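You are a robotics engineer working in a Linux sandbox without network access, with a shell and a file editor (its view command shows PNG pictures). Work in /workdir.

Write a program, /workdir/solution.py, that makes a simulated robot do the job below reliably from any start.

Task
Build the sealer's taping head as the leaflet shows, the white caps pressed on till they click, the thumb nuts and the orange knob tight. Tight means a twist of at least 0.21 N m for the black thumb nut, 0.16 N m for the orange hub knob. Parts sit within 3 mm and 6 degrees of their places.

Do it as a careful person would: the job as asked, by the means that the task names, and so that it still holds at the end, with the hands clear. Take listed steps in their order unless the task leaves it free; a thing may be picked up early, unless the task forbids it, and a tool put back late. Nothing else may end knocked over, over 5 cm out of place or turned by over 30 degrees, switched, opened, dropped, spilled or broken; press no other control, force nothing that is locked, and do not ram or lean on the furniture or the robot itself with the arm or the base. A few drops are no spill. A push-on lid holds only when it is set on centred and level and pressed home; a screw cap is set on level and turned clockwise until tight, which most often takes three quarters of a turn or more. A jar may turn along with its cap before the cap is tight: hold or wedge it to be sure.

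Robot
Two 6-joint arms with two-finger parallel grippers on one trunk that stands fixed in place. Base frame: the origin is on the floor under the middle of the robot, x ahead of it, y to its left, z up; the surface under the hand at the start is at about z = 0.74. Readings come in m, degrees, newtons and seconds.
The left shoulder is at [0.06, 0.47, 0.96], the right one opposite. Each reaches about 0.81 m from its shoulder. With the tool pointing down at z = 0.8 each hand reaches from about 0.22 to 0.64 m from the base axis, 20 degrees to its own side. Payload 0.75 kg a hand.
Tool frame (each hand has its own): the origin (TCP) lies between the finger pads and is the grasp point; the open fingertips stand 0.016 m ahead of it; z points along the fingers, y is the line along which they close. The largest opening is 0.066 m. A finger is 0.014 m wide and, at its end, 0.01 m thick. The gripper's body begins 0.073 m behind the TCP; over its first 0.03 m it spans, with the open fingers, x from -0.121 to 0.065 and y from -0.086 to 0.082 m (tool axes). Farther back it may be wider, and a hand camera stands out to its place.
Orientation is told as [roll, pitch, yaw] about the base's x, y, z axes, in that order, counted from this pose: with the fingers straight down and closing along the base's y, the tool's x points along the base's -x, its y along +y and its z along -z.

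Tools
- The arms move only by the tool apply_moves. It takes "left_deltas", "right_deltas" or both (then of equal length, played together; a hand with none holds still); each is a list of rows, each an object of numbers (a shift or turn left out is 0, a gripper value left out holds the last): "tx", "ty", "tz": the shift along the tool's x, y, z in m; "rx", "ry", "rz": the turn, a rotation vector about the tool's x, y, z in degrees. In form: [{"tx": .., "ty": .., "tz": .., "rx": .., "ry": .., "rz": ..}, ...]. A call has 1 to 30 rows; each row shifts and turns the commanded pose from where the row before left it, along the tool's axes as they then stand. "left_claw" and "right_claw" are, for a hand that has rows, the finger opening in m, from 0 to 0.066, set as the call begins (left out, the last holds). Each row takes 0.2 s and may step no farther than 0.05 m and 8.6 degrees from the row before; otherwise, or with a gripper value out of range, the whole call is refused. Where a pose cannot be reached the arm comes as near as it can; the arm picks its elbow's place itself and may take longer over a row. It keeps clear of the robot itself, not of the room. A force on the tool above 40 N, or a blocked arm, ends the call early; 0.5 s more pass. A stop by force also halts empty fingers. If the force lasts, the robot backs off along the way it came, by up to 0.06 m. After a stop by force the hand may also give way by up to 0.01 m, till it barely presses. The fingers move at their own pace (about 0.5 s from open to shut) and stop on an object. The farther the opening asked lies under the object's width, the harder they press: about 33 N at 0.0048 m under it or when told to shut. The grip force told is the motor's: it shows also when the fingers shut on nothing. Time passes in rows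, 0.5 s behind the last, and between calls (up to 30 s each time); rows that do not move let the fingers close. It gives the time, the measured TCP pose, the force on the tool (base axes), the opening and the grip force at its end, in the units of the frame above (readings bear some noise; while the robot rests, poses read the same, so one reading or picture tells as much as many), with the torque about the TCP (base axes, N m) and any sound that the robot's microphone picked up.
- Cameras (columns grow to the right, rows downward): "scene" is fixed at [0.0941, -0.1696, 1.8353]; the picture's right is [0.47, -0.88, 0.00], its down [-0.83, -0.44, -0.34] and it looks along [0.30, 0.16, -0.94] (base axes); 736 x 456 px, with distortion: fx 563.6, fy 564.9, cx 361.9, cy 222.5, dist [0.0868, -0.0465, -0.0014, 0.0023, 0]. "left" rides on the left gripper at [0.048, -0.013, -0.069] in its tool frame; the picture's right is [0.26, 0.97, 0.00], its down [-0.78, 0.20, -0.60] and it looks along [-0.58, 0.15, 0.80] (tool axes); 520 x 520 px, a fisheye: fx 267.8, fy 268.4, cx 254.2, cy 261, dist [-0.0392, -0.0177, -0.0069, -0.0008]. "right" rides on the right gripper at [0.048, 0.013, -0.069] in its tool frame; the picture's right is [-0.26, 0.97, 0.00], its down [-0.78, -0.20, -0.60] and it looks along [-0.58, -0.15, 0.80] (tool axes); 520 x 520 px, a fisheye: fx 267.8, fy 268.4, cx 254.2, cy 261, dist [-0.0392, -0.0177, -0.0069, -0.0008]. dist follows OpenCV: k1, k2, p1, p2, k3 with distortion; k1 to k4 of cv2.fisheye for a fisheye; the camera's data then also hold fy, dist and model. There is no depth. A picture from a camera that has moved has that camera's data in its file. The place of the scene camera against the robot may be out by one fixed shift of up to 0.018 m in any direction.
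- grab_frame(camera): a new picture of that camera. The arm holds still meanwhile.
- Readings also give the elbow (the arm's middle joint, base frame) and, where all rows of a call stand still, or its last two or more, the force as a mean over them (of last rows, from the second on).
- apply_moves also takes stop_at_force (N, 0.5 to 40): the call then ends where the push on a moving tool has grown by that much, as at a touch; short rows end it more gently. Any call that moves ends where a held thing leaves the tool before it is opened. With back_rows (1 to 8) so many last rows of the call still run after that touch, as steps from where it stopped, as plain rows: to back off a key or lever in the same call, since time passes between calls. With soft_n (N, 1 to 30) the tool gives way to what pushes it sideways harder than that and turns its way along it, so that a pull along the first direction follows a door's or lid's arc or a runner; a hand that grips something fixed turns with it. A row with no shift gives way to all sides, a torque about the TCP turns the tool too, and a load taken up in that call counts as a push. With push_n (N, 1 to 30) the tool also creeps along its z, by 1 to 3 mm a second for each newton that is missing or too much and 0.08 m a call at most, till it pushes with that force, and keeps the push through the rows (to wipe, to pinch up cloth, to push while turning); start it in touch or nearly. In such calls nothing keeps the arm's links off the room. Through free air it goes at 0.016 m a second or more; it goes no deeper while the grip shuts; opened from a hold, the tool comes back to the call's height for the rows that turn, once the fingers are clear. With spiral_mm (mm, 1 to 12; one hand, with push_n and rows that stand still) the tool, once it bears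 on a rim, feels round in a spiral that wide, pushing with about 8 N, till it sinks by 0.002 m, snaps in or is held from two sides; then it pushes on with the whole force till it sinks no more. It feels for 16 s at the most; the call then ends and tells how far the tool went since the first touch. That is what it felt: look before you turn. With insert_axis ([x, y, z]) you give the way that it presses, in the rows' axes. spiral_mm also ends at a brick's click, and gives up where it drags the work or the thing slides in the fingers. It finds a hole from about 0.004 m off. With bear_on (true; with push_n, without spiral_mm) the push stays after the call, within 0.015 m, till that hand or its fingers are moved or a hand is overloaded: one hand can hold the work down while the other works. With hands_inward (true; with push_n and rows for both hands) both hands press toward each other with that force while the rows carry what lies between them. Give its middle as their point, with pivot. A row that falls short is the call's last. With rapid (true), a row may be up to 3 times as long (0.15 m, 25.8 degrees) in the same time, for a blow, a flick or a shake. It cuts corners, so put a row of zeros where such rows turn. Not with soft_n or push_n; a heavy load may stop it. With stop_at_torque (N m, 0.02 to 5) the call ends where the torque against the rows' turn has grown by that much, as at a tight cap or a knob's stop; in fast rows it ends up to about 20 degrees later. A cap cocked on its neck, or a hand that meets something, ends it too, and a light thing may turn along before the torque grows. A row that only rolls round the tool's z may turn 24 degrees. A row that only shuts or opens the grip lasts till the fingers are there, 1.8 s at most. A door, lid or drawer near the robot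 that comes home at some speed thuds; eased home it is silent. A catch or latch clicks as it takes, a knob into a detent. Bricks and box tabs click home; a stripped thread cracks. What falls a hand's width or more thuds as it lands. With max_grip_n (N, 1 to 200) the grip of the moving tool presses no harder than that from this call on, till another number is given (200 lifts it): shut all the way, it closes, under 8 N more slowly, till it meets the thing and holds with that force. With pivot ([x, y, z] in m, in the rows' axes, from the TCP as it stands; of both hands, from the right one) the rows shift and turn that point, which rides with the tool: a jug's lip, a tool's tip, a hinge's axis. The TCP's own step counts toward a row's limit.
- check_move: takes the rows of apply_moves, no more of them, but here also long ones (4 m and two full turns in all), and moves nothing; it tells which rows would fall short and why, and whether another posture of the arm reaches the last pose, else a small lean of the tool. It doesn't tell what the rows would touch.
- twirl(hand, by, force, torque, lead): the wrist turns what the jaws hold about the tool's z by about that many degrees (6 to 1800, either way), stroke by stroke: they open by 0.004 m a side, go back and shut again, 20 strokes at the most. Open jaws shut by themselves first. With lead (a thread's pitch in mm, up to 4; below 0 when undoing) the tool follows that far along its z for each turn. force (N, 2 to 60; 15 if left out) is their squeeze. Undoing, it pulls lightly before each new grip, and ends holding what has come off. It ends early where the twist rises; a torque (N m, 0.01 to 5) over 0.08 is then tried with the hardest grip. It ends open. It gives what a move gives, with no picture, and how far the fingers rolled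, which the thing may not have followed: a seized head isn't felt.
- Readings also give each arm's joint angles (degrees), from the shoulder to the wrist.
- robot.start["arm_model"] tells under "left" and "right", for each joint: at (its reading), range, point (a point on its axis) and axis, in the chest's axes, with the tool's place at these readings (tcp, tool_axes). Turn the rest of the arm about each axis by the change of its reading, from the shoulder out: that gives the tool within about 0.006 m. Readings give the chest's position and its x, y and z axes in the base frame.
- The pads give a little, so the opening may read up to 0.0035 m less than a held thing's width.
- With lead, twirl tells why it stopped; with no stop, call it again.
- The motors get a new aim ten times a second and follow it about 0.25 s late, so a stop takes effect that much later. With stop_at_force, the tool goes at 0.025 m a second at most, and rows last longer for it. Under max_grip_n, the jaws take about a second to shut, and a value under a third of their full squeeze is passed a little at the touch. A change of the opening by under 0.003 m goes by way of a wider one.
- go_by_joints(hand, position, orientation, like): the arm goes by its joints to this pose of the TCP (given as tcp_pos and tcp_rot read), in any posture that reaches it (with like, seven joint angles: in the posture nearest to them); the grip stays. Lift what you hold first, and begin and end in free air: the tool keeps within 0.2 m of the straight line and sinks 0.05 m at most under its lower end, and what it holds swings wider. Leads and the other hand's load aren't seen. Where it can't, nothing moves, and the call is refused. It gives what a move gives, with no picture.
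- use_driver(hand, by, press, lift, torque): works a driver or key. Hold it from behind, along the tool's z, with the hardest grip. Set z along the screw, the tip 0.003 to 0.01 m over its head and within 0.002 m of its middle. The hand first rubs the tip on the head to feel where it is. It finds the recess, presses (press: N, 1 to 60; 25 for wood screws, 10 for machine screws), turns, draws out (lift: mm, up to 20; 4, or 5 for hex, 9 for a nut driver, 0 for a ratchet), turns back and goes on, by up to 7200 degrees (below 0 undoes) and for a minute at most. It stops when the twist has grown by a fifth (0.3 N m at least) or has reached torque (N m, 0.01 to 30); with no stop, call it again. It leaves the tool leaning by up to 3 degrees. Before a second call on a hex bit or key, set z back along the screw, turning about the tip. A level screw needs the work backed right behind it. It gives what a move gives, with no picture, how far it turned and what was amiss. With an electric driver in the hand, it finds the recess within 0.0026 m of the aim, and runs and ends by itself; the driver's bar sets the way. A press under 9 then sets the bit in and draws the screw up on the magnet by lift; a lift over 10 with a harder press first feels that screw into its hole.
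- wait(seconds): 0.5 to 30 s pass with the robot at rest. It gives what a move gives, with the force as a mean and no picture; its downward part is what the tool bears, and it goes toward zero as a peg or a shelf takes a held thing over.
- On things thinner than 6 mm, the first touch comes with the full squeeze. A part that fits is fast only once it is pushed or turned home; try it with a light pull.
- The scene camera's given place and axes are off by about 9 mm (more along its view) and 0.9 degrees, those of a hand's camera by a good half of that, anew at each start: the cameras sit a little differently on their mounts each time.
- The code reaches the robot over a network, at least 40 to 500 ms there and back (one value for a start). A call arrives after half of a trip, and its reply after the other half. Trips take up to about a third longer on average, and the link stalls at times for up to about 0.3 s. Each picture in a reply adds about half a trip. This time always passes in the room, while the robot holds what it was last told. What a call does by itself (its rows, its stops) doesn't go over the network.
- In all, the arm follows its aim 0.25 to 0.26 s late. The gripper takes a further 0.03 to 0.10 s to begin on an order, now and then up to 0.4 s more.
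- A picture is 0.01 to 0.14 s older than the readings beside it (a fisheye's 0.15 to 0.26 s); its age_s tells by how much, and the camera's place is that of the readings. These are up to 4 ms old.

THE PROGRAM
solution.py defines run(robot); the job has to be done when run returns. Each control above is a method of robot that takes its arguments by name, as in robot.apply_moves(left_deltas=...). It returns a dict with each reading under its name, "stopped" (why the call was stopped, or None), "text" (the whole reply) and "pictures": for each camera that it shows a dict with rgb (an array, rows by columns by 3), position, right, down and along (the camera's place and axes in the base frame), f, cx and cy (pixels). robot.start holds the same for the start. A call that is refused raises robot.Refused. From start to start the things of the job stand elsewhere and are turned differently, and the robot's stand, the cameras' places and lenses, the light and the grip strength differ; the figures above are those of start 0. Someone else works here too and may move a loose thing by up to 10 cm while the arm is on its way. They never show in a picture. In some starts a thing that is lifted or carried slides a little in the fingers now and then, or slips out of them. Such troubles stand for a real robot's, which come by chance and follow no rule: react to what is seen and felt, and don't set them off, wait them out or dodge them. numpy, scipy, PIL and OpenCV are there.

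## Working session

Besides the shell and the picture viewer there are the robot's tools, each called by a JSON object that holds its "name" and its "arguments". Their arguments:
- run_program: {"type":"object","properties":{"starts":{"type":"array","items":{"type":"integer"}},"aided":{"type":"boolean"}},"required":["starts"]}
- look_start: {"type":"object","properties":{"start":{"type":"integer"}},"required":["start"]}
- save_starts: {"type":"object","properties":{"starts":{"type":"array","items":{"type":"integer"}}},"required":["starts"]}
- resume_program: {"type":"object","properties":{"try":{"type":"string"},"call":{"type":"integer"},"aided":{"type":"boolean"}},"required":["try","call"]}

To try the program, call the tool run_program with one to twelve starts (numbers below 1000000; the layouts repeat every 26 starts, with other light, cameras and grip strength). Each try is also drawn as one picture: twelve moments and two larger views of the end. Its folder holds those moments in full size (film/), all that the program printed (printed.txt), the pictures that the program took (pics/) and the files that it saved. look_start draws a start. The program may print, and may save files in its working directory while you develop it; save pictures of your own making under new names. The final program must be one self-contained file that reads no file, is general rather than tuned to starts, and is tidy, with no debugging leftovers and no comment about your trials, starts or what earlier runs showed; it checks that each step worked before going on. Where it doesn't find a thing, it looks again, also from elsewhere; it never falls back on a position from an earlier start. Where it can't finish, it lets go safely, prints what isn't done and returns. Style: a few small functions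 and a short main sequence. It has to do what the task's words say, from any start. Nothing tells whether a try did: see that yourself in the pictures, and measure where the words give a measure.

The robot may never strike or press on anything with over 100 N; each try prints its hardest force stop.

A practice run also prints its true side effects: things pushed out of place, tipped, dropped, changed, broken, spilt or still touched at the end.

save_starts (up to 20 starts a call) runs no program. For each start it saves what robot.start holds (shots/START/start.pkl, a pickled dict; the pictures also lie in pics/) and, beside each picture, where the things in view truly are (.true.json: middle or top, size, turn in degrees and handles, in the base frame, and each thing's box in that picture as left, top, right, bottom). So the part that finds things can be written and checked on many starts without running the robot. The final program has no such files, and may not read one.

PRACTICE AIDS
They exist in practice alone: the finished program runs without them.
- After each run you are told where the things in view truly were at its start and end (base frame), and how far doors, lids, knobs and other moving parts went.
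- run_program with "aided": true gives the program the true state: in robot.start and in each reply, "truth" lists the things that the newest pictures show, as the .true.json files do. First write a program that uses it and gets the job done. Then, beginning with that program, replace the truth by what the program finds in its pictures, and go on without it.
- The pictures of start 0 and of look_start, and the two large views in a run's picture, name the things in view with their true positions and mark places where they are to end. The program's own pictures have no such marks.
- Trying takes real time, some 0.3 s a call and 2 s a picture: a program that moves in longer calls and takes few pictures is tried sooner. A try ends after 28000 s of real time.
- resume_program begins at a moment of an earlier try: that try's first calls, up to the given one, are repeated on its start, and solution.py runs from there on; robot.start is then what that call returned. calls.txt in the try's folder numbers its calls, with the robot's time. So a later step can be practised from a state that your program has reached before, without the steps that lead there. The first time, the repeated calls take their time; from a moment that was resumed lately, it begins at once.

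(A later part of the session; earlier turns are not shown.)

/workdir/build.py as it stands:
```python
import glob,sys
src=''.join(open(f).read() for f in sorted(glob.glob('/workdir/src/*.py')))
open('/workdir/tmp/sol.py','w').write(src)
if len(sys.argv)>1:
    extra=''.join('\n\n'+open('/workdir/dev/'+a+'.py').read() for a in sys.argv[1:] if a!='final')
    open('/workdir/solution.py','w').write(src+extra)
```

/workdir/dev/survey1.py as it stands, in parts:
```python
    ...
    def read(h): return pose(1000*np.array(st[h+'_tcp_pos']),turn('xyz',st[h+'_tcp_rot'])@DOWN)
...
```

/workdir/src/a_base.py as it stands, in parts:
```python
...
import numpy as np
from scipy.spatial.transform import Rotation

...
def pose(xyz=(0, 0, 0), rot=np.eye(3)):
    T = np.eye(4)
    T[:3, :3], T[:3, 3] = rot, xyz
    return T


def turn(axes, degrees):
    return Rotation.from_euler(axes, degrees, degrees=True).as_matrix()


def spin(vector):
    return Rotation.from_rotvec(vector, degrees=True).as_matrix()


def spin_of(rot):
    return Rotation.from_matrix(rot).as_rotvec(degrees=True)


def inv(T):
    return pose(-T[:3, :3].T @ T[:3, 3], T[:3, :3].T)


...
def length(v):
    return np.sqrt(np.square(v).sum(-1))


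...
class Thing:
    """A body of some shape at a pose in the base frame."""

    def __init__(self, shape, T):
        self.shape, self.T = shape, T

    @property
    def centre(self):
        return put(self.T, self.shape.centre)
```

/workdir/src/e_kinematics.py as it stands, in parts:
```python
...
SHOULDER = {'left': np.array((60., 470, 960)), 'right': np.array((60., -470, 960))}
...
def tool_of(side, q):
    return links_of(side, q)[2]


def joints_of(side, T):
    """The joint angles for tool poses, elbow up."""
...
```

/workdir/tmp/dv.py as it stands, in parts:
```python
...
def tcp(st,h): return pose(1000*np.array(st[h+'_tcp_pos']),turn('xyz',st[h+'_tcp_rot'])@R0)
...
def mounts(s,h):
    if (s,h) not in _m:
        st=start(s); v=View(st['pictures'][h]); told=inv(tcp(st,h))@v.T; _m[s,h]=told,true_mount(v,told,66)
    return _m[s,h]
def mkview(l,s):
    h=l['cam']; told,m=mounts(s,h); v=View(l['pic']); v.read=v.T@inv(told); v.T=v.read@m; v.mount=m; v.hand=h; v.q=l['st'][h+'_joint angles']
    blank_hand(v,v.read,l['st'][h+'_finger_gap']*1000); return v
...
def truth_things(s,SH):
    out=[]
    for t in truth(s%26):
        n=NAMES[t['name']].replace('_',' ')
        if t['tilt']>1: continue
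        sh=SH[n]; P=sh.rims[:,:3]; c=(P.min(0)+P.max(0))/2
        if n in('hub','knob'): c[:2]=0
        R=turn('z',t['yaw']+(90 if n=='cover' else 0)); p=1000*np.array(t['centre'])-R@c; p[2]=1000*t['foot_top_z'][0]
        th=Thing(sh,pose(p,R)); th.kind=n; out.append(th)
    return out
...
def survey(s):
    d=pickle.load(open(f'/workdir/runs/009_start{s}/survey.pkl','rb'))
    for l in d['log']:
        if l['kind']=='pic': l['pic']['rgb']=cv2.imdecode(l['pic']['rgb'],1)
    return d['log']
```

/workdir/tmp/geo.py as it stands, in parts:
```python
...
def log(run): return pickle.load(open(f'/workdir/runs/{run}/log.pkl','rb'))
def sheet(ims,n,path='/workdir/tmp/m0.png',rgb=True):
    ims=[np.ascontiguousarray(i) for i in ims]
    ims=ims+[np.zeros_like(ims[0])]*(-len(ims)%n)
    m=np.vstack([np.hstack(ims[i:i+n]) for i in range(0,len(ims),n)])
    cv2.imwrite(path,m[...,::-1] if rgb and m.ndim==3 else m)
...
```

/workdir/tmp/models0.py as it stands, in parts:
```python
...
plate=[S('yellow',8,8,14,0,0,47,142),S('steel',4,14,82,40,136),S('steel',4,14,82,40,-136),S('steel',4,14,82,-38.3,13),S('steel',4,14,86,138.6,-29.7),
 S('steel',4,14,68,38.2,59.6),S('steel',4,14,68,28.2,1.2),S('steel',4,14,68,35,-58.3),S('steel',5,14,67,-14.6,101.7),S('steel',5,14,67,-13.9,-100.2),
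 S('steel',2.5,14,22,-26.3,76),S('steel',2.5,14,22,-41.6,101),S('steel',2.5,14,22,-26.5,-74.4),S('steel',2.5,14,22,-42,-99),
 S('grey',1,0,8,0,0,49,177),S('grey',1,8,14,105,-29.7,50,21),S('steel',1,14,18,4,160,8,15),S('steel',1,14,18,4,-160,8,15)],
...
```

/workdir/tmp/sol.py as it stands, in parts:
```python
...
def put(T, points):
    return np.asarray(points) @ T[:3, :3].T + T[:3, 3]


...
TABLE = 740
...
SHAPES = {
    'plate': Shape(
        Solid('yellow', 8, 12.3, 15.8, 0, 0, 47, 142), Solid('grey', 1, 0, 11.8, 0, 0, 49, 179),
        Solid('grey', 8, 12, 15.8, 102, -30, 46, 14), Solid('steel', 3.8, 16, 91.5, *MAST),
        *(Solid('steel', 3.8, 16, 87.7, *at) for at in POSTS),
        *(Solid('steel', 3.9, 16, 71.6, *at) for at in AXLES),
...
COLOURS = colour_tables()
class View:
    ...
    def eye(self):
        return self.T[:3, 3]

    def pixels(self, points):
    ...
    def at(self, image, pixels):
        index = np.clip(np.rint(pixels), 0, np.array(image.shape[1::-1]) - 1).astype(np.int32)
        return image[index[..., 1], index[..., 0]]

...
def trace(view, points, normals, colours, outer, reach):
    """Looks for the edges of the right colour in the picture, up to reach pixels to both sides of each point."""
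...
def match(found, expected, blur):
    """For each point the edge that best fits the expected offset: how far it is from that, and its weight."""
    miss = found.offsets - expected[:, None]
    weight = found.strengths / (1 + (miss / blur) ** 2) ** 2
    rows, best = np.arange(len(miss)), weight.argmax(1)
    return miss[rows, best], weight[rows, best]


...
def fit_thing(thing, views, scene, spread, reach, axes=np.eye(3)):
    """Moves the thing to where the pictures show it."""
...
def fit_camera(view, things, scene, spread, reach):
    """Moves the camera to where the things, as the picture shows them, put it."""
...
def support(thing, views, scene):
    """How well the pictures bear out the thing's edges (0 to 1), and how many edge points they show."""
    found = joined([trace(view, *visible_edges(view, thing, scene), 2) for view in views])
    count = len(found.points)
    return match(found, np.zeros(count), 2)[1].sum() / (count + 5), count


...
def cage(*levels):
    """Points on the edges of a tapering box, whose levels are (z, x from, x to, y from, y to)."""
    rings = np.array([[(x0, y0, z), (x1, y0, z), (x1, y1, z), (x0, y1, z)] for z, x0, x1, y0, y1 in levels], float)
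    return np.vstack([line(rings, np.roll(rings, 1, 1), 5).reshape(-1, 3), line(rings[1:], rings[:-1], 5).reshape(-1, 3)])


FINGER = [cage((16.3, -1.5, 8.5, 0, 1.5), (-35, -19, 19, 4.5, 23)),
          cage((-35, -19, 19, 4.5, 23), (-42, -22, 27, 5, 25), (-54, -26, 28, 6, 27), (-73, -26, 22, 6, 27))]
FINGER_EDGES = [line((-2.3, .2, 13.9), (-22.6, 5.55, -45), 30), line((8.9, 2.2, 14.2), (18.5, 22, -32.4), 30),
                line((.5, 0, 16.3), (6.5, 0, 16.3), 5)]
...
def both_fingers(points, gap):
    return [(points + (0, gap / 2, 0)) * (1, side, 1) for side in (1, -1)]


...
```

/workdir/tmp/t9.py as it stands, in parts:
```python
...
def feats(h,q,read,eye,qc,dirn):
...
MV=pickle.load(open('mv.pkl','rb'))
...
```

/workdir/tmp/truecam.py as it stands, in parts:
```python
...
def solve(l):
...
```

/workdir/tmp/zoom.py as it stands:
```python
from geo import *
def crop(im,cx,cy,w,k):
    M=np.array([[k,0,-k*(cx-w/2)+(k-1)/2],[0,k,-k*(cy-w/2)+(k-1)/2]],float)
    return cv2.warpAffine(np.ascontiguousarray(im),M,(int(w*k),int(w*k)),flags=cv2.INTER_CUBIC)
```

```bash
cd /workdir/tmp; python3 - <<'E'
import sys; sys.argv=['']
from t9 import *
rows=[]
for s in MV:
    for l in MV[s]:
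        if l['kind']=='move':
            h=l['hand']; F=feats(h,l['q'],np.eye(4),np.zeros(3),l['q'],np.zeros(6))
            rows.append((s,h,l['q']-l['q0'],l['qm']-l['q'],F['tau'],l['still'],l['q']))
for s in (5,20):
  for r in rows:
    if r[0]==s and r[1]=='left': print(r[5],'dq',r[2],'lag',r[3],'tau',r[4][[1,2,4]])
E
```

```text
3 dq [  5.15  11.14   1.13   0.00 -12.27   5.15] lag [ -0.41  -0.11  -0.01   0.09   0.30  -0.44] tau [  4.14   3.72   0.00]
3 dq [-34.14  -4.97   5.07   0.00  -0.10 -34.14] lag [  0.12   1.67  -0.01   0.05   0.07   0.11] tau [  3.54   3.72   0.00]
3 dq [-29.45  12.62 -13.78   0.00   1.16 -29.45] lag [ -0.03  -0.21   1.09   0.07  -0.32  -0.05] tau [  5.08   3.74   0.00]
3 dq [-16.73  22.81 -32.00   0.00   9.19 -16.73] lag [  0.09   0.21   0.88   0.08  -0.29   0.08] tau [  7.77   3.91   0.00]
3 dq [ -0.72  10.47 -14.96   3.90 -15.16  43.21] lag [  0.09   0.34   0.74   0.07   0.46  -0.20] tau [  9.02   4.19   0.24]
3 dq [ 13.31   5.13  -8.96   3.97   5.02 -12.18] lag [  0.04   1.00  -0.27  -0.36   0.09   0.64] tau [  9.45   4.19   0.22]
3 dq [ 16.64 -10.62  16.03  -5.68   8.54  -2.17] lag [ -0.20   2.46   0.46   0.18  -0.73   0.06] tau [  8.34   4.00   0.06]
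3 dq [ 20.41  -5.86   9.28  -2.19   1.10  20.78] lag [ -0.36   2.42  -0.16   0.08   0.06  -0.57] tau [  7.67   3.90   0.00]
3 dq [ 20.75   3.31  -5.27  -0.00   1.95  20.75] lag [  0.05   0.22   0.53   0.02   0.07  -0.15] tau [  8.02   3.93   0.00]
3 dq [ -1.88  15.56 -23.85  -5.57 -13.03  -0.77] lag [ -0.08   0.56   0.32   0.21   0.61  -0.07] tau [  9.67   4.23   0.26]
3 dq [-19.34  -3.77   6.72   7.82  -3.52 -21.03] lag [ -0.08   2.61   0.54  -0.21   0.04   0.01] tau [  9.38   4.23   0.26]
3 dq [-16.50  -0.61   3.41  -1.05 -10.89   3.62] lag [  0.15   2.99  -0.34   0.05   0.35   0.07] tau [  9.40   4.30   0.35]
3 dq [-19.79  -6.32  11.51  -1.21  24.79  50.67] lag [ -0.04   2.80  -0.61   0.19   0.13  -0.40] tau [  8.45   3.89   0.00]
3 dq [-15.67   6.35  -7.32  25.26  -3.34 -131.33] lag [  0.28   0.60   0.12  -0.48   0.52   0.73] tau [  9.07   3.97   0.04]
3 dq [ 26.27 -31.79  55.88 -60.78 -46.64 139.47] lag [ -0.21   2.34  -0.36   0.71   0.50  -0.69] tau [  5.51   3.62   0.22]
0 dq [  0.00  -3.10  -2.72   5.28   4.90  -6.15] lag [ -0.17   2.16   0.85  -0.03  -0.38   0.11] tau [  5.36   3.83   0.26]
1 dq [  0.00   0.00   0.00   0.00   0.00   0.00] lag [ -0.14   2.11   0.74   0.22  -0.16  -0.12] tau [  5.36   3.83   0.26]
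3 dq [  0.00   0.00   0.00   0.00   0.00   0.00] lag [ -0.06   2.05   0.70   0.04  -0.06   0.15] tau [  5.36   3.83   0.26]
0 dq [  0.00   3.10   2.72  -5.28  -4.90   6.15] lag [ -0.03   0.04  -0.20   0.66   0.66  -0.31] tau [  5.51   3.62   0.22]
1 dq [  0.00   0.00   0.00   0.00   0.00   0.00] lag [ -0.03   0.07   0.04   0.29   0.33  -0.16] tau [  5.51   3.62   0.22]
3 dq [  0.00   0.00   0.00   0.00   0.00   0.00] lag [ -0.01   0.09   0.12   0.19   0.27  -0.03] tau [  5.51   3.62   0.22]
3 dq [ 51.69 -23.45  -2.89  35.52  53.20 -35.85] lag [  0.16   0.93   1.12  -0.11  -0.40   0.67] tau [  3.02   3.93   0.00]
3 dq [  5.15  11.14   1.13   0.00 -12.27   5.15] lag [ -0.12   0.07  -0.06  -0.10   0.25  -0.08] tau [  4.14   3.72   0.00]
3 dq [-34.14  -4.97   5.07   0.00  -0.10 -34.14] lag [  0.25   1.47   0.12  -0.05   0.11   0.27] tau [  3.54   3.72   0.00]
3 dq [-29.45  12.62 -13.78   0.00   1.16 -29.45] lag [  0.15   0.12   0.65  -0.07  -0.19   0.17] tau [  5.08   3.74   0.00]
3 dq [-16.73  22.81 -32.00   0.00   9.19 -16.73] lag [  0.17   0.52   0.33  -0.06  -0.07   0.18] tau [  7.77   3.91   0.00]
3 dq [ -0.72  10.47 -14.96   3.90 -15.16  43.21] lag [  0.11   0.31   0.73  -0.18   0.56  -0.07] tau [  9.02   4.19   0.24]
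3 dq [ 13.31   5.13  -8.96   3.97   5.02 -12.18] lag [ -0.26   0.04   1.46   0.07  -0.50   0.11] tau [  9.45   4.19   0.22]
3 dq [ 16.64 -10.62  16.03  -5.68   8.54  -2.17] lag [ -0.15   2.46   0.10  -0.01  -0.25   0.38] tau [  8.34   4.00   0.06]
3 dq [ 20.41  -5.86   9.28  -2.19   1.10  20.78] lag [ -0.38   2.78  -0.66   0.18   0.21  -0.51] tau [  7.67   3.90   0.00]
3 dq [ 20.75   3.31  -5.27  -0.00   1.95  20.75] lag [ -0.22   0.03   1.14   0.09  -0.47  -0.34] tau [  8.02   3.93   0.00]
3 dq [ -1.88  15.56 -23.85  -5.57 -13.03  -0.77] lag [  0.24   0.34   1.08   0.21   0.07   0.18] tau [  9.67   4.23   0.26]
3 dq [-19.34  -3.77   6.72   7.82  -3.52 -21.03] lag [  0.02   2.98  -0.12   0.08   0.37  -0.01] tau [  9.38   4.23   0.26]
3 dq [-16.50  -0.61   3.41  -1.05 -10.89   3.62] lag [ -0.07   2.83   0.30   0.26   0.38  -0.44] tau [  9.40   4.30   0.35]
3 dq [-19.79  -6.32  11.51  -1.21  24.79  50.67] lag [  0.18   2.90  -0.42  -0.16  -0.20  -0.01] tau [  8.45   3.89   0.00]
3 dq [-15.67   6.35  -7.32  25.26  -3.34 -131.33] lag [  0.00   0.31   0.63  -0.18   0.12   0.03] tau [  9.07   3.97   0.04]
3 dq [ 26.27 -31.79  55.88 -60.78 -46.64 139.47] lag [ -0.32   1.99   0.12   0.18   0.12  -0.37] tau [  5.51   3.62   0.22]
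0 dq [  0.00  -3.10  -2.72   5.28   4.90  -6.15] lag [ -0.30   1.84   1.03  -0.11  -0.45  -0.31] tau [  5.36   3.83   0.26]
1 dq [  0.00   0.00   0.00   0.00   0.00   0.00] lag [ -0.27   1.79   0.87   0.03  -0.25  -0.29] tau [  5.36   3.83   0.26]
3 dq [  0.00   0.00   0.00   0.00   0.00   0.00] lag [ -0.27   1.79   0.71   0.15  -0.11  -0.43] tau [  5.36   3.83   0.26]
0 dq [  0.00   3.10   2.72  -5.28  -4.90   6.15] lag [ -0.19  -0.22  -0.09   0.45   0.54  -0.48] tau [  5.51   3.62   0.22]
1 dq [  0.00   0.00   0.00   0.00   0.00   0.00] lag [ -0.15  -0.10  -0.03   0.17   0.44  -0.22] tau [  5.51   3.62   0.22]
3 dq [  0.00   0.00   0.00   0.00   0.00   0.00] lag [ -0.18  -0.08  -0.01   0.38   0.40  -0.51] tau [  5.51   3.62   0.22]
3 dq [ 51.69 -23.45  -2.89  35.52  53.20 -35.85] lag [ -0.16   1.52   0.76  -0.03  -0.35  -0.17] tau [  3.02   3.93   0.00]
```

```bash
cd /workdir/tmp; python3 - <<'E'
import sys; sys.argv=['']
from t9 import *
L=MV[5]
for l in L[28:38]:
    st=l['st']; print(l['kind'],st['time'],st['left_tcp_pos'],st['left_tcp_rot'],st['left_joint angles'],st['left_force'],st['left_torque'],l.get('qm'))
print(L[28]['st'])
for l in L[40:48]:
    st=l['st']; print(l['kind'],st['time'],st['left_tcp_pos'],st['left_tcp_rot'],st['left_joint angles'],st['left_force'],st['left_torque'])
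L=survey(5); print({k:v for k,v in L[1]['pic'].items() if k!='rgb'})
E
```

```text
move 46.3 [0.3977, 0.1997, 0.9035] [-1.4, -32.7, -59.5] [31.3, 6.9, 0.0, 119.7, 34.8, 29.0, -55.8] [7.2, -5.7, -2.7] [0.1, 0.28, -0.17] [-31.34   6.88 119.77 -34.81  28.96  55.72]
pic 46.3 [0.3977, 0.1997, 0.9035] [-1.4, -32.7, -59.5] [31.3, 6.9, 0.0, 119.7, 34.8, 29.0, -55.8] [7.2, -5.7, -2.7] [0.1, 0.28, -0.17] None
move 47.2 [0.3957, 0.2017, 0.929] [-1.4, -32.6, -59.3] [31.3, 3.7, 0.0, 118.1, 30.2, 33.1, -50.5] [0.3, -0.4, -6.0] [-0.11, -0.2, 0.14] [-31.30   3.60 118.27 -30.26  32.99  50.36]
move 48.1 [0.3958, 0.202, 0.9296] [-1.4, -32.5, -59.3] [31.3, 3.6, 0.0, 118.0, 30.0, 33.3, -50.2] [1.1, -1.1, -7.0] [-0.11, -0.26, 0.18] [-31.27   3.55 118.15 -30.02  33.21  50.13]
move 49.5 [0.396, 0.2021, 0.9303] [-1.4, -32.6, -59.4] [31.2, 3.6, 0.0, 118.0, 29.9, 33.3, -50.2] [0.0, -1.4, -6.5] [-0.13, -0.21, 0.15] [-31.19   3.49 118.12 -30.19  33.30  50.41]
move 50.3 [0.3988, 0.2002, 0.9196] [-0.1, -34.5, -60.4] [31.2, 4.6, 0.0, 119.9, 34.7, 29.1, -55.9] [1.1, -0.9, 5.2] [0.1, 0.21, -0.13] [-31.16   4.58 119.94 -34.85  29.13  56.09]
move 51.2 [0.3986, 0.2004, 0.9186] [-0.2, -34.6, -60.1] [31.2, 4.7, 0.0, 120.1, 35.1, 28.8, -56.2] [1.3, -1.1, 4.9] [0.16, 0.26, -0.17] [-31.16   4.61 120.18 -35.22  28.80  56.24]
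move 52.7 [0.3985, 0.2006, 0.9182] [-0.2, -34.6, -60.1] [31.2, 4.7, 0.0, 120.1, 35.1, 28.8, -56.2] [0.9, -1.4, 4.3] [0.1, 0.23, -0.19] [-31.14   4.62 120.25 -35.33  28.74  56.38]
pic 52.7 [0.3985, 0.2006, 0.9182] [-0.2, -34.6, -60.1] [31.2, 4.7, 0.0, 120.1, 35.1, 28.8, -56.2] [0.9, -1.4, 4.3] [0.1, 0.23, -0.19] None
move 56.7 [0.2975, 0.5594, 1.0101] [-0.7, 1.5, -0.5] [-20.7, -17.9, 0.0, 118.2, 0.1, 81.4, -21.2] [2.6, 0.5, -6.2] [0.02, -0.31, -0.03] [ 20.71 -17.99 118.36  -0.11  81.27  21.22]
{'stopped': None, 'text': "time: 46.3\nleft_tcp_pos: [0.3977, 0.1997, 0.9035]\nleft_tcp_rot: [-1.4, -32.7, -59.5]\nleft_force: [7.2, -5.7, -2.7]\nleft_mean force: [8.73, -5.73, -2.59]\nleft_torque: [0.1, 0.28, -0.17]\nleft_finger_gap: 0.066\nleft_finger_force: 0.1\nleft_joint angles: [31.3, 6.9, 0.0, 119.7, 34.8, 29.0, -55.8]\nleft_elbow: [0.1426, 0.4194, 1.2526]\nright_tcp_pos: [0.2996, -0.5599, 1.0153]\nright_tcp_rot: [0.3, 1.1, -0.1]\nright_force: [2.0, -0.2, -0.3]\nright_mean force: [1.79, -0.58, -0.32]\nright_torque: [0.01, 0.0, -0.02]\nright_finger_gap: 0.0662\nright_finger_force: 0.1\nright_joint angles: [-20.5, -18.0, 0.0, 117.4, -0.1, 81.8, -20.5]\nright_elbow: [0.026, -0.4567, 1.2647]\nleft joints allow a turn about the tool's z of: [120.0, -230.0]\nchest position: [0.0001, 0.0, 0.9601]\nchest axes: [[1.0, 0.0, 0.0], [0.0, 1.0, 0.0], [0.0, 0.0, 1.0]]", 'time': 46.3, 'left_tcp_pos': [0.3977, 0.1997, 0.9035], 'left_tcp_rot': [-1.4, -32.7, -59.5], 'left_force': [7.2, -5.7, -2.7], 'left_mean force': [8.73, -5.73, -2.59], 'left_torque': [0.1, 0.28, -0.17], 'left_finger_gap': 0.066, 'left_finger_force': 0.1, 'left_joint angles': [31.3, 6.9, 0.0, 119.7, 34.8, 29.0, -55.8], 'left_elbow': [0.1426, 0.4194, 1.2526], 'right_tcp_pos': [0.2996, -0.5599, 1.0153], 'right_tcp_rot': [0.3, 1.1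, -0.1], 'right_force': [2.0, -0.2, -0.3], 'right_mean force': [1.79, -0.58, -0.32], 'right_torque': [0.01, 0.0, -0.02], 'right_finger_gap': 0.0662, 'right_finger_force': 0.1, 'right_joint angles': [-20.5, -18.0, 0.0, 117.4, -0.1, 81.8, -20.5], 'right_elbow': [0.026, -0.4567, 1.2647], "left joints allow a turn about the tool's z of": [120.0, -230.0], 'chest position': [0.0001, 0.0, 0.9601], 'chest axes': [[1.0, 0.0, 0.0], [0.0, 1.0, 0.0], [0.0, 0.0, 1.0]]}
move 60.9 [0.2978, 0.5594, 1.0109] [-0.7, 1.4, -0.4] [-20.7, -18.0, 0.0, 118.1, 0.1, 81.4, -21.2] [3.9, 0.8, -1.8] [0.01, -0.11, 0.01]
pic 60.9 [0.2978, 0.5594, 1.0109] [-0.7, 1.4, -0.4] [-20.7, -18.0, 0.0, 118.1, 0.1, 81.4, -21.2] [3.9, 0.8, -1.8] [0.01, -0.11, 0.01]
move 63.4 [0.2978, 0.5595, 1.0113] [-0.6, 1.3, -0.4] [-20.7, -18.0, 0.0, 118.1, 0.1, 81.4, -21.2] [4.5, 0.2, -1.5] [-0.01, -0.09, -0.01]
pic 63.4 [0.2978, 0.5595, 1.0113] [-0.6, 1.3, -0.4] [-20.7, -18.0, 0.0, 118.1, 0.1, 81.4, -21.2] [4.5, 0.2, -1.5] [-0.01, -0.09, -0.01]
move 65.8 [0.2976, 0.5599, 1.0118] [-0.6, 1.3, -0.4] [-20.7, -18.1, 0.0, 118.1, 0.1, 81.4, -21.2] [4.1, 1.0, -2.4] [-0.02, -0.07, -0.02]
pic 65.8 [0.2976, 0.5599, 1.0118] [-0.6, 1.3, -0.4] [-20.7, -18.1, 0.0, 118.1, 0.1, 81.4, -21.2] [4.1, 1.0, -2.4] [-0.02, -0.07, -0.02]
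move 68.7 [0.2975, 0.5599, 1.0122] [-0.6, 1.2, -0.4] [-20.8, -18.1, 0.0, 118.1, 0.1, 81.5, -21.2] [3.3, 1.5, -1.7] [0.01, -0.06, -0.01]
pic 68.7 [0.2975, 0.5599, 1.0122] [-0.6, 1.2, -0.4] [-20.8, -18.1, 0.0, 118.1, 0.1, 81.5, -21.2] [3.3, 1.5, -1.7] [0.01, -0.06, -0.01]
{'position': array([  0.28,   0.58,   1.03]), 'right': array([ -0.26,   0.97,   0.00]), 'down': array([  0.78,   0.21,   0.60]), 'along': array([  0.58,   0.15,  -0.80]), 'f': 267.8, 'cx': 254.2, 'cy': 261.0, 'fy': 268.4, 'dist': array([ -0.04,  -0.02,  -0.01,  -0.00]), 'model': 'fisheye', 'age_s': 0.197}
```

```bash
cd /workdir
cd tmp; python3 - <<'E'
from dv import *
L=log('008_start2')
print([(l['tag'],l['cam']) for l in L])
G=[l for l in L if l['tag'].startswith('g')]
ims=[]
for l in G[:6]:
    h=l['cam']; o='left' if h=='right' else 'right'
    im=(255*(l['pic']['rgb']/255.)**.55).astype(np.uint8); ims.append(im[::-1,::-1])
sheet(ims,3)
E
```

```text
[('g0', 'left'), ('g45', 'left'), ('g90', 'left'), ('g135', 'left'), ('g180', 'left'), ('f0.066', 'left'), ('f0.066', 'right'), ('f0.05', 'left'), ('f0.05', 'right'), ('f0.03', 'left'), ('f0.03', 'right'), ('f0.016', 'left'), ('f0.016', 'right'), ('f0.0', 'left'), ('f0.0', 'right')]
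```

View /workdir/tmp/m0.png

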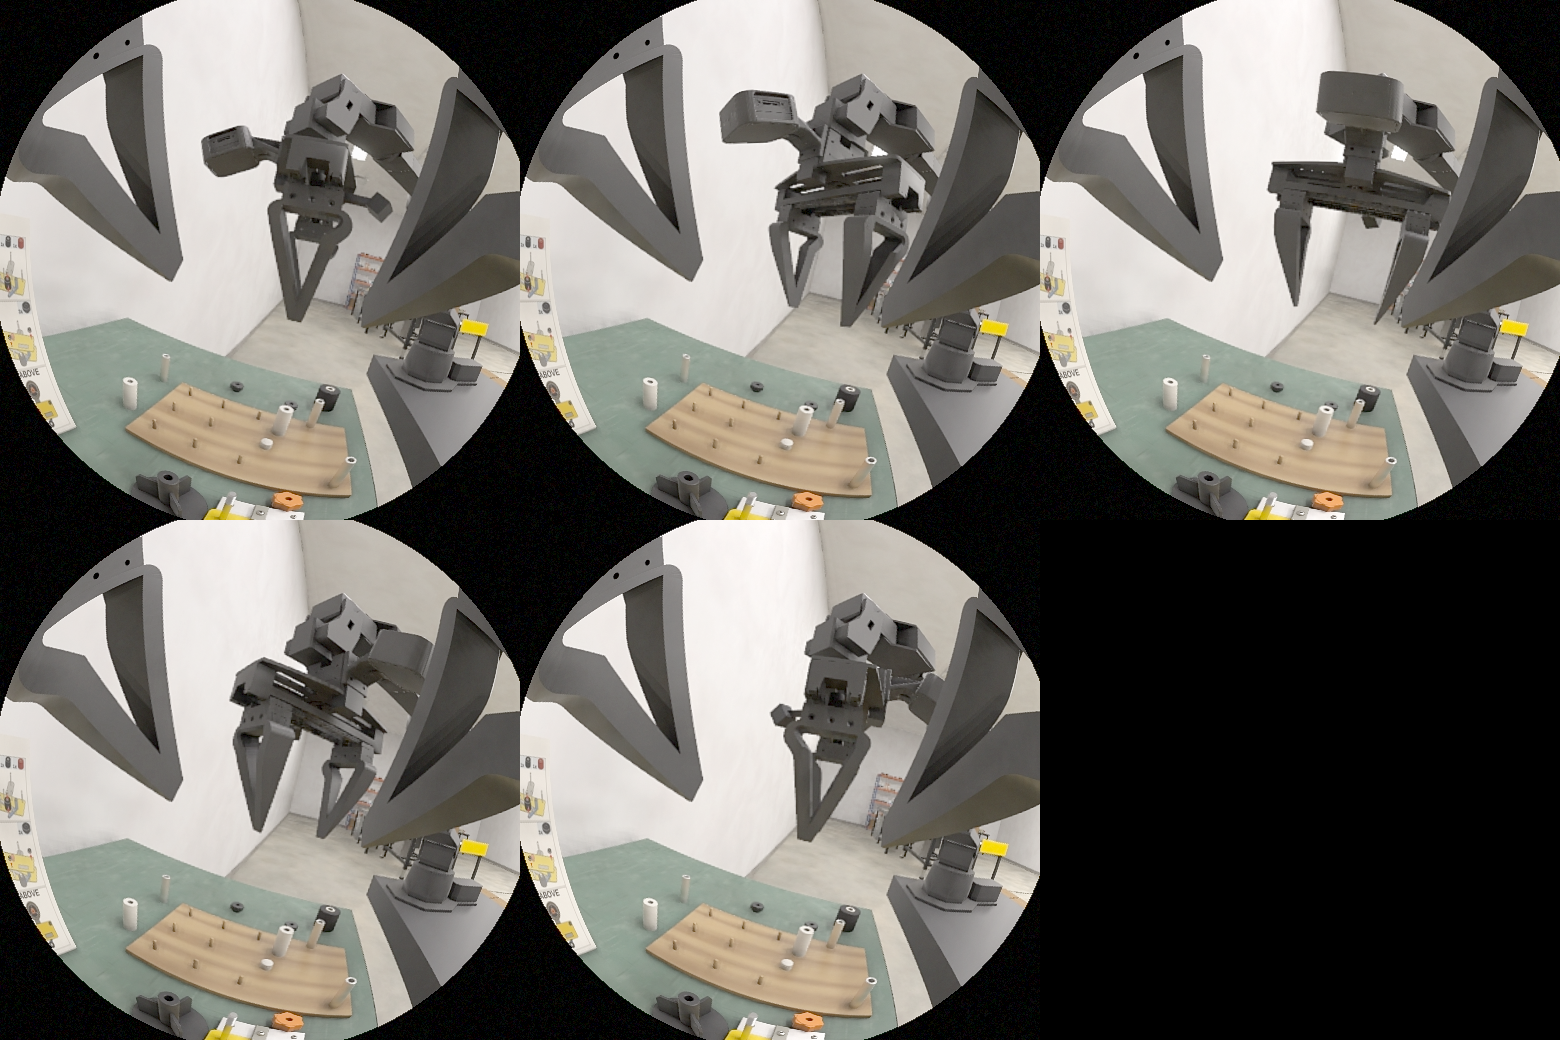

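```bash
cd /workdir/tmp; cat > t10.py <<'E'
from dv import *
L=log('008_start2')
G=[l for l in L if l['tag'].startswith('g')]
BODY=[cage((-73,-24,24,-86,86),(-110,-24,24,-86,86)),cage((-110,-32,28,-32,32),(-160,-32,28,-32,32)),cage((-95,-121,-60,-36,36),(-150,-121,-60,-36,36)),cage((-66,36,62,0,26),(-92,36,62,0,26))]
ims=[]
for l,(dx,dy) in zip([G[0],G[2],G[4]],[(0,0)]*3):
    v=mkview(l,2); T=tcp(l['st'],'right'); black=COLOURS['black'][v.code]*v.clear
    P=np.vstack(both_fingers(FINGER[0],66)); E=np.vstack([np.vstack(both_fingers(e,66)) for e in FINGER_EDGES[:2]])
    # crude 2D alignment on the fingers
    u=v.pixels(put(T,E)); g=cv2.GaussianBlur((v.rgb.mean(2)<110).astype(np.float32),(0,0),1.5)
    best=max(((-abs(v.at(g,u+(a,b))-.6).mean(),a,b) for a in range(-25,26) for b in range(-25,26)))
    print(best); k=3; im=(255*(l['pic']['rgb']/255.)**.55).astype(np.uint8); im=cv2.resize(im,None,fx=k,fy=k,interpolation=cv2.INTER_CUBIC)
    for c,B in zip([(255,0,0),(0,255,0),(0,0,255),(255,255,0),(255,0,255),(255,0,255)],BODY+[P]):
        for p in v.pixels(put(T,B))+best[1:]: cv2.circle(im,tuple(np.rint(p*k+1).astype(int)),2,c,-1)
    ims.append(im[::-1,::-1][150:1050,560:1300])
sheet(ims,3)
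E
rm m0.png; python3 t10.py
```

```text
(np.float32(-0.2892524), -16, 18)
(np.float32(-0.31848866), -6, -4)
(np.float32(-0.2604933), -20, 13)
```

View /workdir/tmp/m0.png

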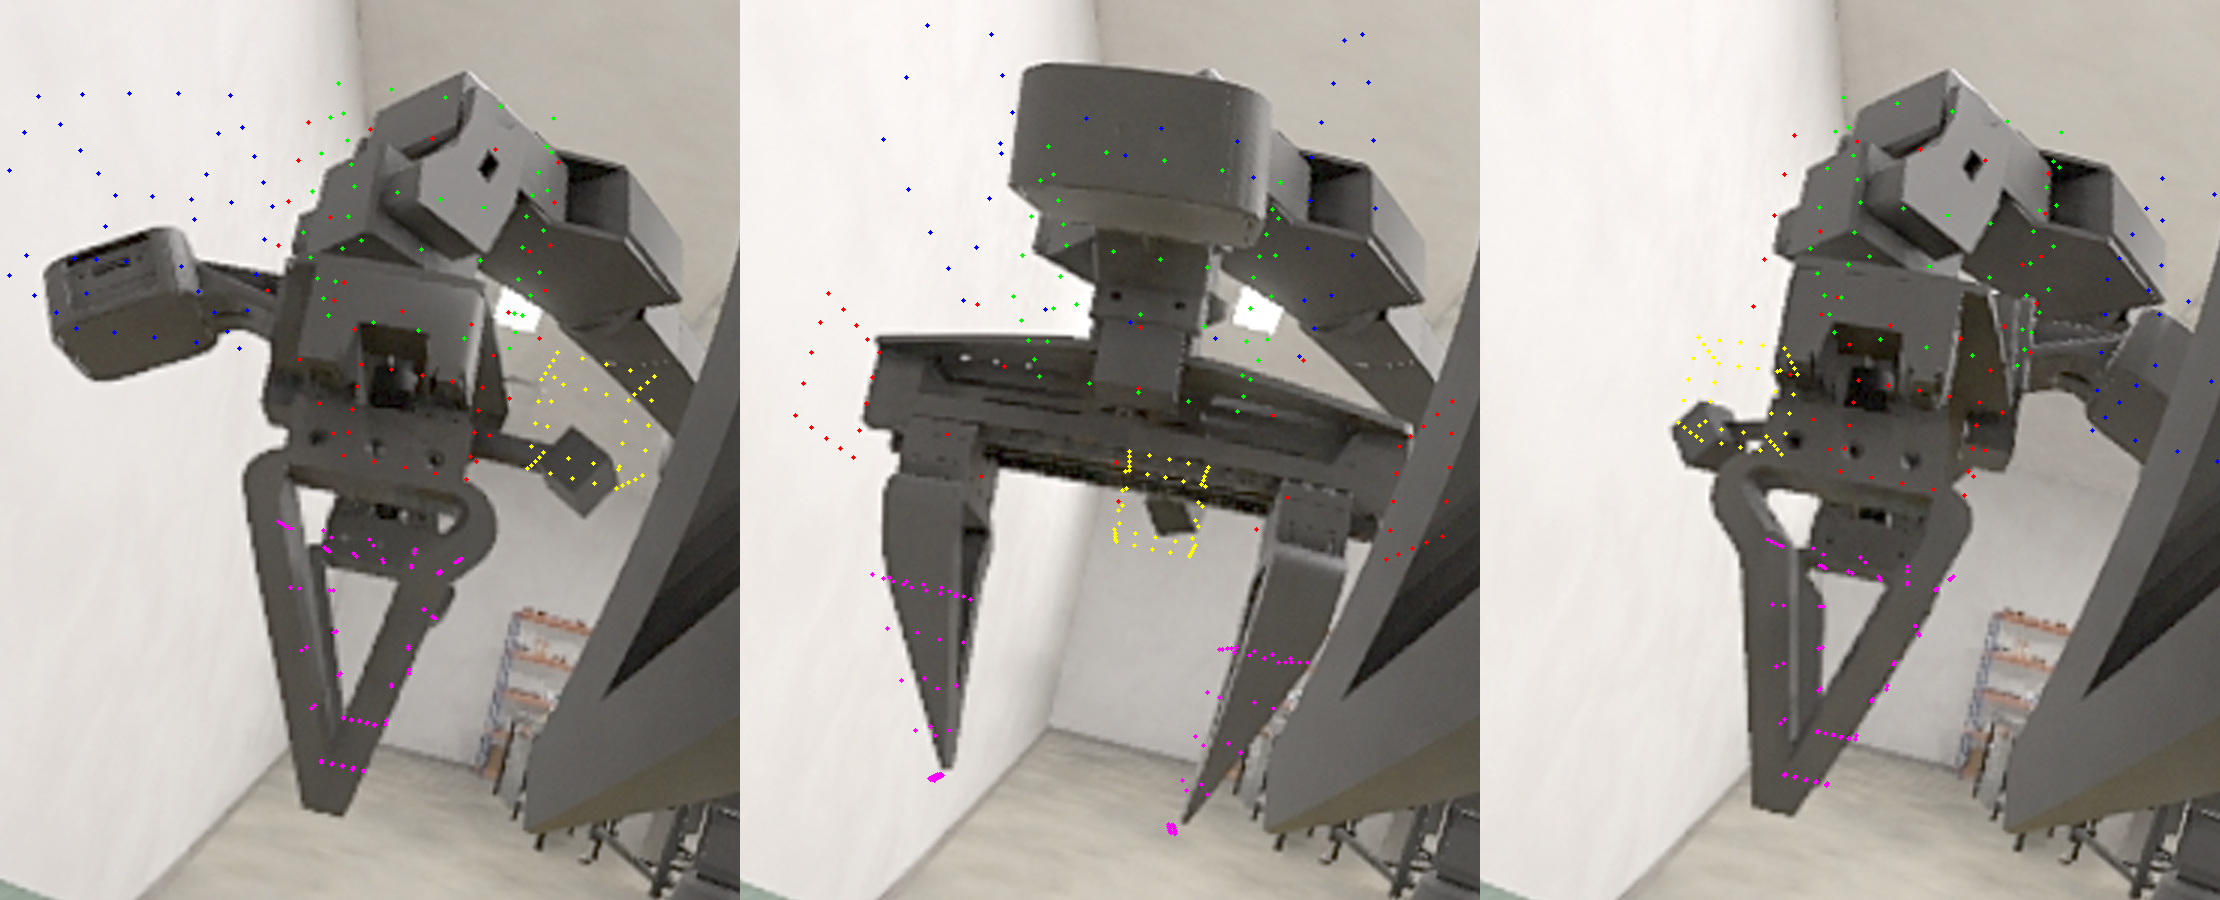

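```bash
cd /workdir; cat >> src/e_kinematics.py <<'E'


class Model:
    """How an arm's true geometry differs from its readings, learnt from pictures of the base plate.

    The 18 errors are the joints' offsets, the base's shift and turn, and the camera's shift and turn."""
    SPREAD = np.diag((.3, .4, .3, 2.5, 2, 2.2, 1.5, 1.2, 1, .2, .35, .15, .6, .6, .6, .3, .3, .06))
    SPREAD[(0, 7, 6), (3, 3, 4)] = -.78, -2, 6.6

    def __init__(self, side, mount):
        self.side, self.first_mount, self.errors, self.sightings = side, mount, np.zeros(18), []

    @property
    def base(self):
        return pose(SHOULDER[self.side] + self.errors[6:9], spin(self.errors[9:12])) @ pose(-SHOULDER[self.side])

    @property
    def mount(self):
        return self.first_mount @ pose(self.errors[12:15], spin(self.errors[15:]))

    def tool(self, q):
        return self.base @ tool_of(self.side, q + self.errors[:6])

    def joints(self, T):
        return joints_of(self.side, inv(self.base) @ T) - self.errors[:6]

    def add_sighting(self, q, camera_on_plate, information):
        doubt = np.linalg.inv(information) + np.diag(np.repeat((.3, .05), 3) ** 2)
        self.sightings.append((q, camera_on_plate, np.linalg.cholesky(np.linalg.inv(doubt)).T))

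    def misfit(self, scaled_errors, plate_pose):
        self.errors = self.SPREAD @ scaled_errors
        q, cameras, weights = map(np.array, zip(*self.sightings))
        seen, expected = plate_pose @ cameras, self.tool(q) @ self.mount
        miss = np.c_[(seen - expected)[:, :3, 3], spin_of(seen[:, :3, :3] @ np.swapaxes(expected[:, :3, :3], 1, 2))]
        miss = np.einsum('nij,nj->ni', weights, miss)
        return np.r_[scaled_errors, (miss / (1 + length(miss)[:, None] ** 2 / 25) ** .25).ravel()]


def calibrate(models, plate, plate_known=True):
    """Fits the arms' errors, and the plate's place unless that is known, to all sightings."""
    start = plate.T

    def misfit(x):
        plate.T = start if plate_known else start @ pose((*10 * x[:2], 0), turn('z', x[2]))
        return np.concatenate([x[:3] / 20] + [model.misfit(part, plate.T)
                                              for model, part in zip(models, x[3:].reshape(-1, 18))])

    first = np.concatenate([np.zeros(3)] + [np.linalg.solve(Model.SPREAD, model.errors) for model in models])
    misfit(least_squares(misfit, first, method='lm', max_nfev=8 * len(first), ftol=1e-4).x)
E
sed -i 's/^from scipy.spatial.transform import Rotation/from scipy.optimize import least_squares\nfrom scipy.spatial.transform import Rotation/' src/a_base.py
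cat > src/f_find.py <<'E'


# ---------------------------------------------------------------- finding things

def grid(*ranges):
    return np.stack(np.meshgrid(*ranges, indexing='ij'), -1).astype(np.float32)


def plate_guesses(view):
    """Poses at which a yellow slab of the plate's size might lie on the table."""
    points = grid(np.arange(100, 750, 8), np.arange(-450, 450, 8), [TABLE + 16])[:, :, 0]
    pixels = view.pixels(points)
    yellow = (COLOURS['yellow'][view.at(view.code, pixels)] - .35) * view.at(view.clear, pixels)
    for yaw in (0, -12, 12, -24, 24):
        local = grid(np.arange(-160, 161, 8), np.arange(-160, 161, 8)) @ turn('z', yaw)[:2, :2]
        score = cv2.filter2D(yellow.astype(np.float32), -1, (abs(local) < (55, 150)).all(-1).astype(np.float32))
        score[(abs(points[..., :2] - (430, 0)) > (160, 220)).any(-1)] = 0
        yield pose(points.reshape(-1, 3)[score.argmax()] - (0, 0, 16), turn('z', yaw))


def first_sight_of_plate(view):
    """The plate as this view, whose pose is only roughly known, puts it; the view's pose is corrected to match."""
    start, best = view.T, (0, None, view.T)
    for guess in plate_guesses(view):
        view.T, plate = start, Thing('plate', guess)
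        fit_thing(plate, [view], [], (20, 20, 6, 2, 2, 6), 40)
        fit_thing(plate, [view], [], (10, 10, 6, 2, 2, 3), 20)
        level = pose((*plate.T[:2, 3], TABLE), turn('z', spin_of(plate.T[:3, :3])[2]))
        best = max(best, (support(plate, [view], [])[0], level, level @ inv(plate.T) @ start), key=lambda b: b[0])
    view.T = best[2]
    return Thing('plate', best[1]) if best[0] > .3 else None
E
python3 - <<'E'
s=open('/workdir/src/a_base.py').read()
s=s.replace('''    """A body of some shape at a pose in the base frame."""

    def __init__(self, shape, T):
        self.shape, self.T = shape, T
''','''    """A body of one of the known kinds at a pose in the base frame."""

    def __init__(self, kind, T):
        self.kind, self.shape, self.T = kind, SHAPES[kind], T
''')
open('/workdir/src/a_base.py','w').write(s)
s=open('/workdir/tmp/dv.py').read()
s=s.replace("th=Thing(sh,pose(p,R)); th.kind=n;","th=Thing(n,pose(p,R)); th.shape=sh;")
open('/workdir/tmp/dv.py','w').write(s)
E
python3 build.py; cd tmp; cat > t11.py <<'E'
from dv import *
out=pickle.load(open('c9a.pkl','rb')); out.update(pickle.load(open('c9b.pkl','rb')))
for s in map(int,sys.argv[1:]):
    V=[mkview(l,s) for l in survey(s) if l['kind']=='pic']; t0=time.time(); o=''
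    for k in (3,4,12,13,14,19,20,28,29,30):
        v=V[k]; pl=first_sight_of_plate(v)
        if pl is None: o+=' %d:none'%k; continue
        A=inv(pl.T)@v.T; B=inv(out[s][0])@out[s][1][k][1]
        o+=' %d:%.2f/%.1f'%(k,support(pl,[v],[])[0],length((A-B)[:3,3]))
    print(s,o,'%.1fs'%(time.time()-t0))
E
(python3 t11.py 5 6 13 14 16 17 > a.txt 2>&1 & python3 t11.py 18 19 20 21 22 24 > b.txt 2>&1; wait); cat a.txt b.txt
```

```text
5  3:0.47/1.7 4:0.48/0.5 12:0.45/1.0 13:0.50/1.4 14:0.41/0.9 19:0.52/0.6 20:0.51/0.8 28:0.56/0.4 29:0.50/0.6 30:0.47/0.5 8.1s
6  3:0.49/1.2 4:0.52/0.7 12:0.51/0.9 13:0.53/0.6 14:0.45/1.3 19:0.47/0.9 20:0.53/0.6 28:0.50/0.8 29:0.53/0.2 30:0.44/0.8 9.0s
13  3:0.49/0.4 4:0.51/0.8 12:0.48/0.8 13:0.50/0.8 14:0.43/1.5 19:0.51/0.8 20:0.51/0.6 28:0.54/0.3 29:0.50/0.5 30:0.46/0.2 6.8s
14  3:0.52/0.4 4:0.52/0.6 12:0.51/0.8 13:0.52/0.6 14:0.47/0.6 19:0.50/0.4 20:0.53/0.7 28:0.53/0.7 29:0.54/0.9 30:0.52/0.3 6.6s
16  3:0.47/0.7 4:0.49/0.4 12:0.47/2.2 13:0.53/0.4 14:0.48/0.5 19:0.51/0.4 20:0.54/0.3 28:0.54/0.2 29:0.53/0.8 30:0.50/0.4 7.6s
17  3:0.45/0.4 4:0.48/0.3 12:0.47/0.3 13:0.48/1.0 14:0.42/1.4 19:0.50/0.3 20:0.50/0.5 28:0.53/0.2 29:0.49/0.2 30:0.45/0.4 6.7s
18  3:0.48/1.3 4:0.51/0.6 12:0.45/0.6 13:0.50/1.4 14:0.44/0.7 19:0.52/0.4 20:0.50/0.7 28:0.54/0.2 29:0.49/0.4 30:0.47/0.9 8.1s
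19  3:0.48/1.4 4:0.49/0.4 12:0.49/0.4 13:0.50/1.1 14:0.45/0.7 19:0.50/0.4 20:0.50/0.8 28:0.54/0.4 29:0.50/0.2 30:0.47/0.2 7.8s
20  3:0.52/1.1 4:0.52/0.1 12:0.52/1.2 13:0.54/0.8 14:0.51/0.5 19:0.50/0.3 20:0.53/0.5 28:0.54/0.3 29:0.51/0.9 30:0.50/0.5 6.2s
21  3:0.50/0.6 4:0.51/0.3 12:0.45/0.9 13:0.50/1.0 14:0.43/1.3 19:0.52/1.1 20:0.52/0.6 28:0.54/0.1 29:0.51/0.5 30:0.48/0.4 6.9s
22  3:0.46/1.1 4:0.48/0.2 12:0.45/0.5 13:0.47/0.2 14:0.47/0.4 19:0.50/0.4 20:0.49/0.4 28:0.46/0.5 29:0.51/0.5 30:0.40/0.4 6.2s
24  3:0.44/0.7 4:0.47/0.7 12:0.47/0.8 13:0.49/0.4 14:0.41/1.6 19:0.50/0.6 20:0.50/0.5 28:0.55/0.3 29:0.49/0.5 30:0.46/0.8 7.2s
```

```bash
cd /workdir/tmp; cat >> dv.py <<'E'
def calibrated(s,order=(3,4,12,13,14,2,5)):
    import os
    V=[mkview(l,s) for l in survey(s) if l['kind']=='pic']; f=f'/workdir/tmp/cal{s}.pkl'
    for v in V: v.q=joints_of(v.hand,v.read)
    if os.path.exists(f): plT,M=pickle.load(open(f,'rb')); plate=Thing('plate',plT)
    else:
        M={h:Model(h,mounts(s,h)[1]) for h in('left','right')}; plate=None
        for o,h in((0,'left'),(16,'right')):
            m=M[h]
            for k in order:
                v=V[o+k]
                if not m.sightings: p=first_sight_of_plate(v); plate=plate or p
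                else: v.T=m.tool(v.q)@m.mount; p=plate
                if plate_in_view(v,p)<.3: continue
                info=fit_camera(v,[p],[],(10,10,10,2,2,2),20); c,n=support(p,[v],[])
                if c>.35: m.add_sighting(v.q,inv(p.T)@v.T,info); calibrate([x for x in M.values() if x.sightings],plate,False)
        pickle.dump((plate.T,M),open(f,'wb'))
    for v in V: v.T=M[v.hand].tool(v.q)@M[v.hand].mount
    return V,plate,M
def plate_in_view(v,p): return v.at(v.clear,v.pixels(put(p.T,p.shape.rims[::5,:3]))).mean()
E
cat > t12.py <<'E'
from dv import *
out=pickle.load(open('c9a.pkl','rb')); out.update(pickle.load(open('c9b.pkl','rb')))
for s in map(int,sys.argv[1:]):
    t0=time.time(); V,plate,M=calibrated(s); o=''
    for k,v in enumerate(V):
        h,T,read,m,q,info,c=out[s][1][k]
        if c<.35 or np.trace(np.linalg.inv(info)[:3,:3])>2: continue
        p=np.array([(0,60,280),(100,100,260),(-100,100,260)]) 
        o+=' %d:%.1f'%(k,length(put(inv(plate.T)@v.T,p)-put(inv(out[s][0])@T,p)).max())
    print(s,plate.T[:2,3],spin_of(plate.T[:3,:3])[2:],[len(m.sightings) for m in M.values()],o,'%.1fs'%(time.time()-t0))
E
(python3 t12.py 5 6 13 14 16 17 > a.txt 2>&1 & python3 t12.py 18 19 20 21 22 24 > b.txt 2>&1; wait); cat a.txt b.txt
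```

```text
5 [431.41 -50.89] [-0.1] [6, 7]  1:1.7 2:1.0 3:1.5 4:0.6 5:1.0 6:0.9 7:1.7 12:0.5 13:0.5 14:0.5 15:0.6 16:1.0 17:1.1 18:0.7 19:0.4 20:0.2 21:0.3 22:0.7 23:0.9 28:0.3 29:0.3 30:0.4 31:0.5 2.7s
6 [479.43   0.13] [-0.03] [6, 7]  1:2.5 2:0.8 3:0.6 4:0.4 5:1.0 6:1.2 7:3.5 11:2.5 12:0.8 13:0.5 14:1.2 15:1.0 17:0.3 18:0.4 19:0.4 20:0.5 21:0.9 22:0.4 23:0.8 27:0.5 28:0.6 29:0.3 30:0.5 31:0.7 2.7s
13 [430.7  -50.25] [-0.01] [7, 7]  3:0.3 4:0.7 5:0.1 6:1.4 12:0.5 13:0.3 14:0.9 15:1.3 16:2.1 17:0.7 18:0.4 19:0.3 20:0.4 21:0.5 22:0.8 23:1.1 28:0.3 29:0.4 30:0.3 31:0.5 2.6s
14 [380.37  -0.12] [0.04] [6, 6]  2:0.9 3:0.6 4:0.4 5:0.8 6:1.7 12:0.4 13:0.2 14:0.5 15:0.5 17:2.0 18:0.2 19:0.5 20:0.3 21:0.5 22:0.8 27:2.9 28:0.4 29:0.5 30:0.3 31:0.3 2.6s
16 [379.57   0.14] [-0.06] [7, 7]  2:1.6 3:0.6 4:0.5 5:0.5 6:0.9 12:0.3 13:0.3 14:1.0 15:0.9 16:5.1 17:0.7 18:0.7 19:0.6 20:0.4 21:0.5 22:1.1 23:0.8 28:0.1 29:0.6 30:0.2 31:0.5 2.7s
17 [429.53 -49.41] [0.04] [7, 7]  2:0.7 3:0.9 4:0.5 5:0.7 6:0.9 12:0.6 13:0.6 14:0.4 15:0.9 16:1.4 17:1.1 18:0.5 19:0.3 20:0.4 21:0.3 22:0.8 23:1.8 27:1.7 28:0.2 29:0.1 30:0.4 31:0.5 2.6s
18 [431.34 -49.89] [-0.1] [6, 7]  2:0.9 3:0.7 4:0.7 5:1.0 6:0.8 7:1.5 11:0.5 12:0.2 13:0.6 14:0.9 15:0.7 17:0.8 18:0.4 19:0.5 20:0.9 21:0.4 22:0.7 23:2.5 27:2.1 28:0.5 29:0.7 30:0.5 31:0.3 2.7s
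19 [429.2  -49.45] [-0.06] [7, 7]  1:1.8 2:1.2 3:0.8 4:0.1 5:0.6 6:0.6 7:1.5 12:0.2 13:0.5 14:0.3 15:0.3 16:1.5 17:0.7 18:0.3 19:0.5 20:0.3 21:0.7 22:1.0 23:0.5 26:1.4 27:1.5 28:0.3 29:0.5 30:0.4 31:0.4 2.8s
20 [381.42  -0.6 ] [0.05] [6, 6]  1:1.5 2:1.1 3:0.5 4:0.7 5:1.3 6:0.8 12:0.5 13:0.6 14:0.6 15:0.8 17:2.1 18:1.0 19:0.2 20:0.5 21:0.6 22:0.9 28:0.3 29:0.4 30:0.4 31:0.3 2.6s
21 [428.71 -50.73] [-0.05] [6, 7]  2:1.3 3:0.7 4:0.4 5:0.5 6:1.8 12:0.6 13:0.4 14:0.4 15:0.7 16:2.0 17:1.0 18:0.3 19:0.5 20:0.1 21:0.5 22:0.9 23:1.2 26:1.6 27:3.3 28:0.5 29:0.4 30:0.3 31:0.5 2.6s
22 [430.93  50.39] [-0.04] [7, 7]  2:0.5 3:0.5 4:0.4 5:0.7 6:0.6 12:0.4 13:0.5 14:0.7 15:0.8 17:0.7 18:0.4 19:0.3 20:0.3 21:0.7 22:0.2 27:1.0 28:0.2 29:0.3 30:0.6 31:0.4 2.6s
24 [430.76 -49.61] [-0.04] [7, 7]  2:1.1 3:0.3 4:0.5 5:0.7 6:1.6 12:0.4 13:0.3 14:0.9 15:1.1 17:0.8 18:0.6 19:0.4 20:0.3 21:0.9 22:0.6 23:0.5 26:1.0 27:1.4 28:0.4 29:0.2 30:0.3 31:0.4 2.6s
```

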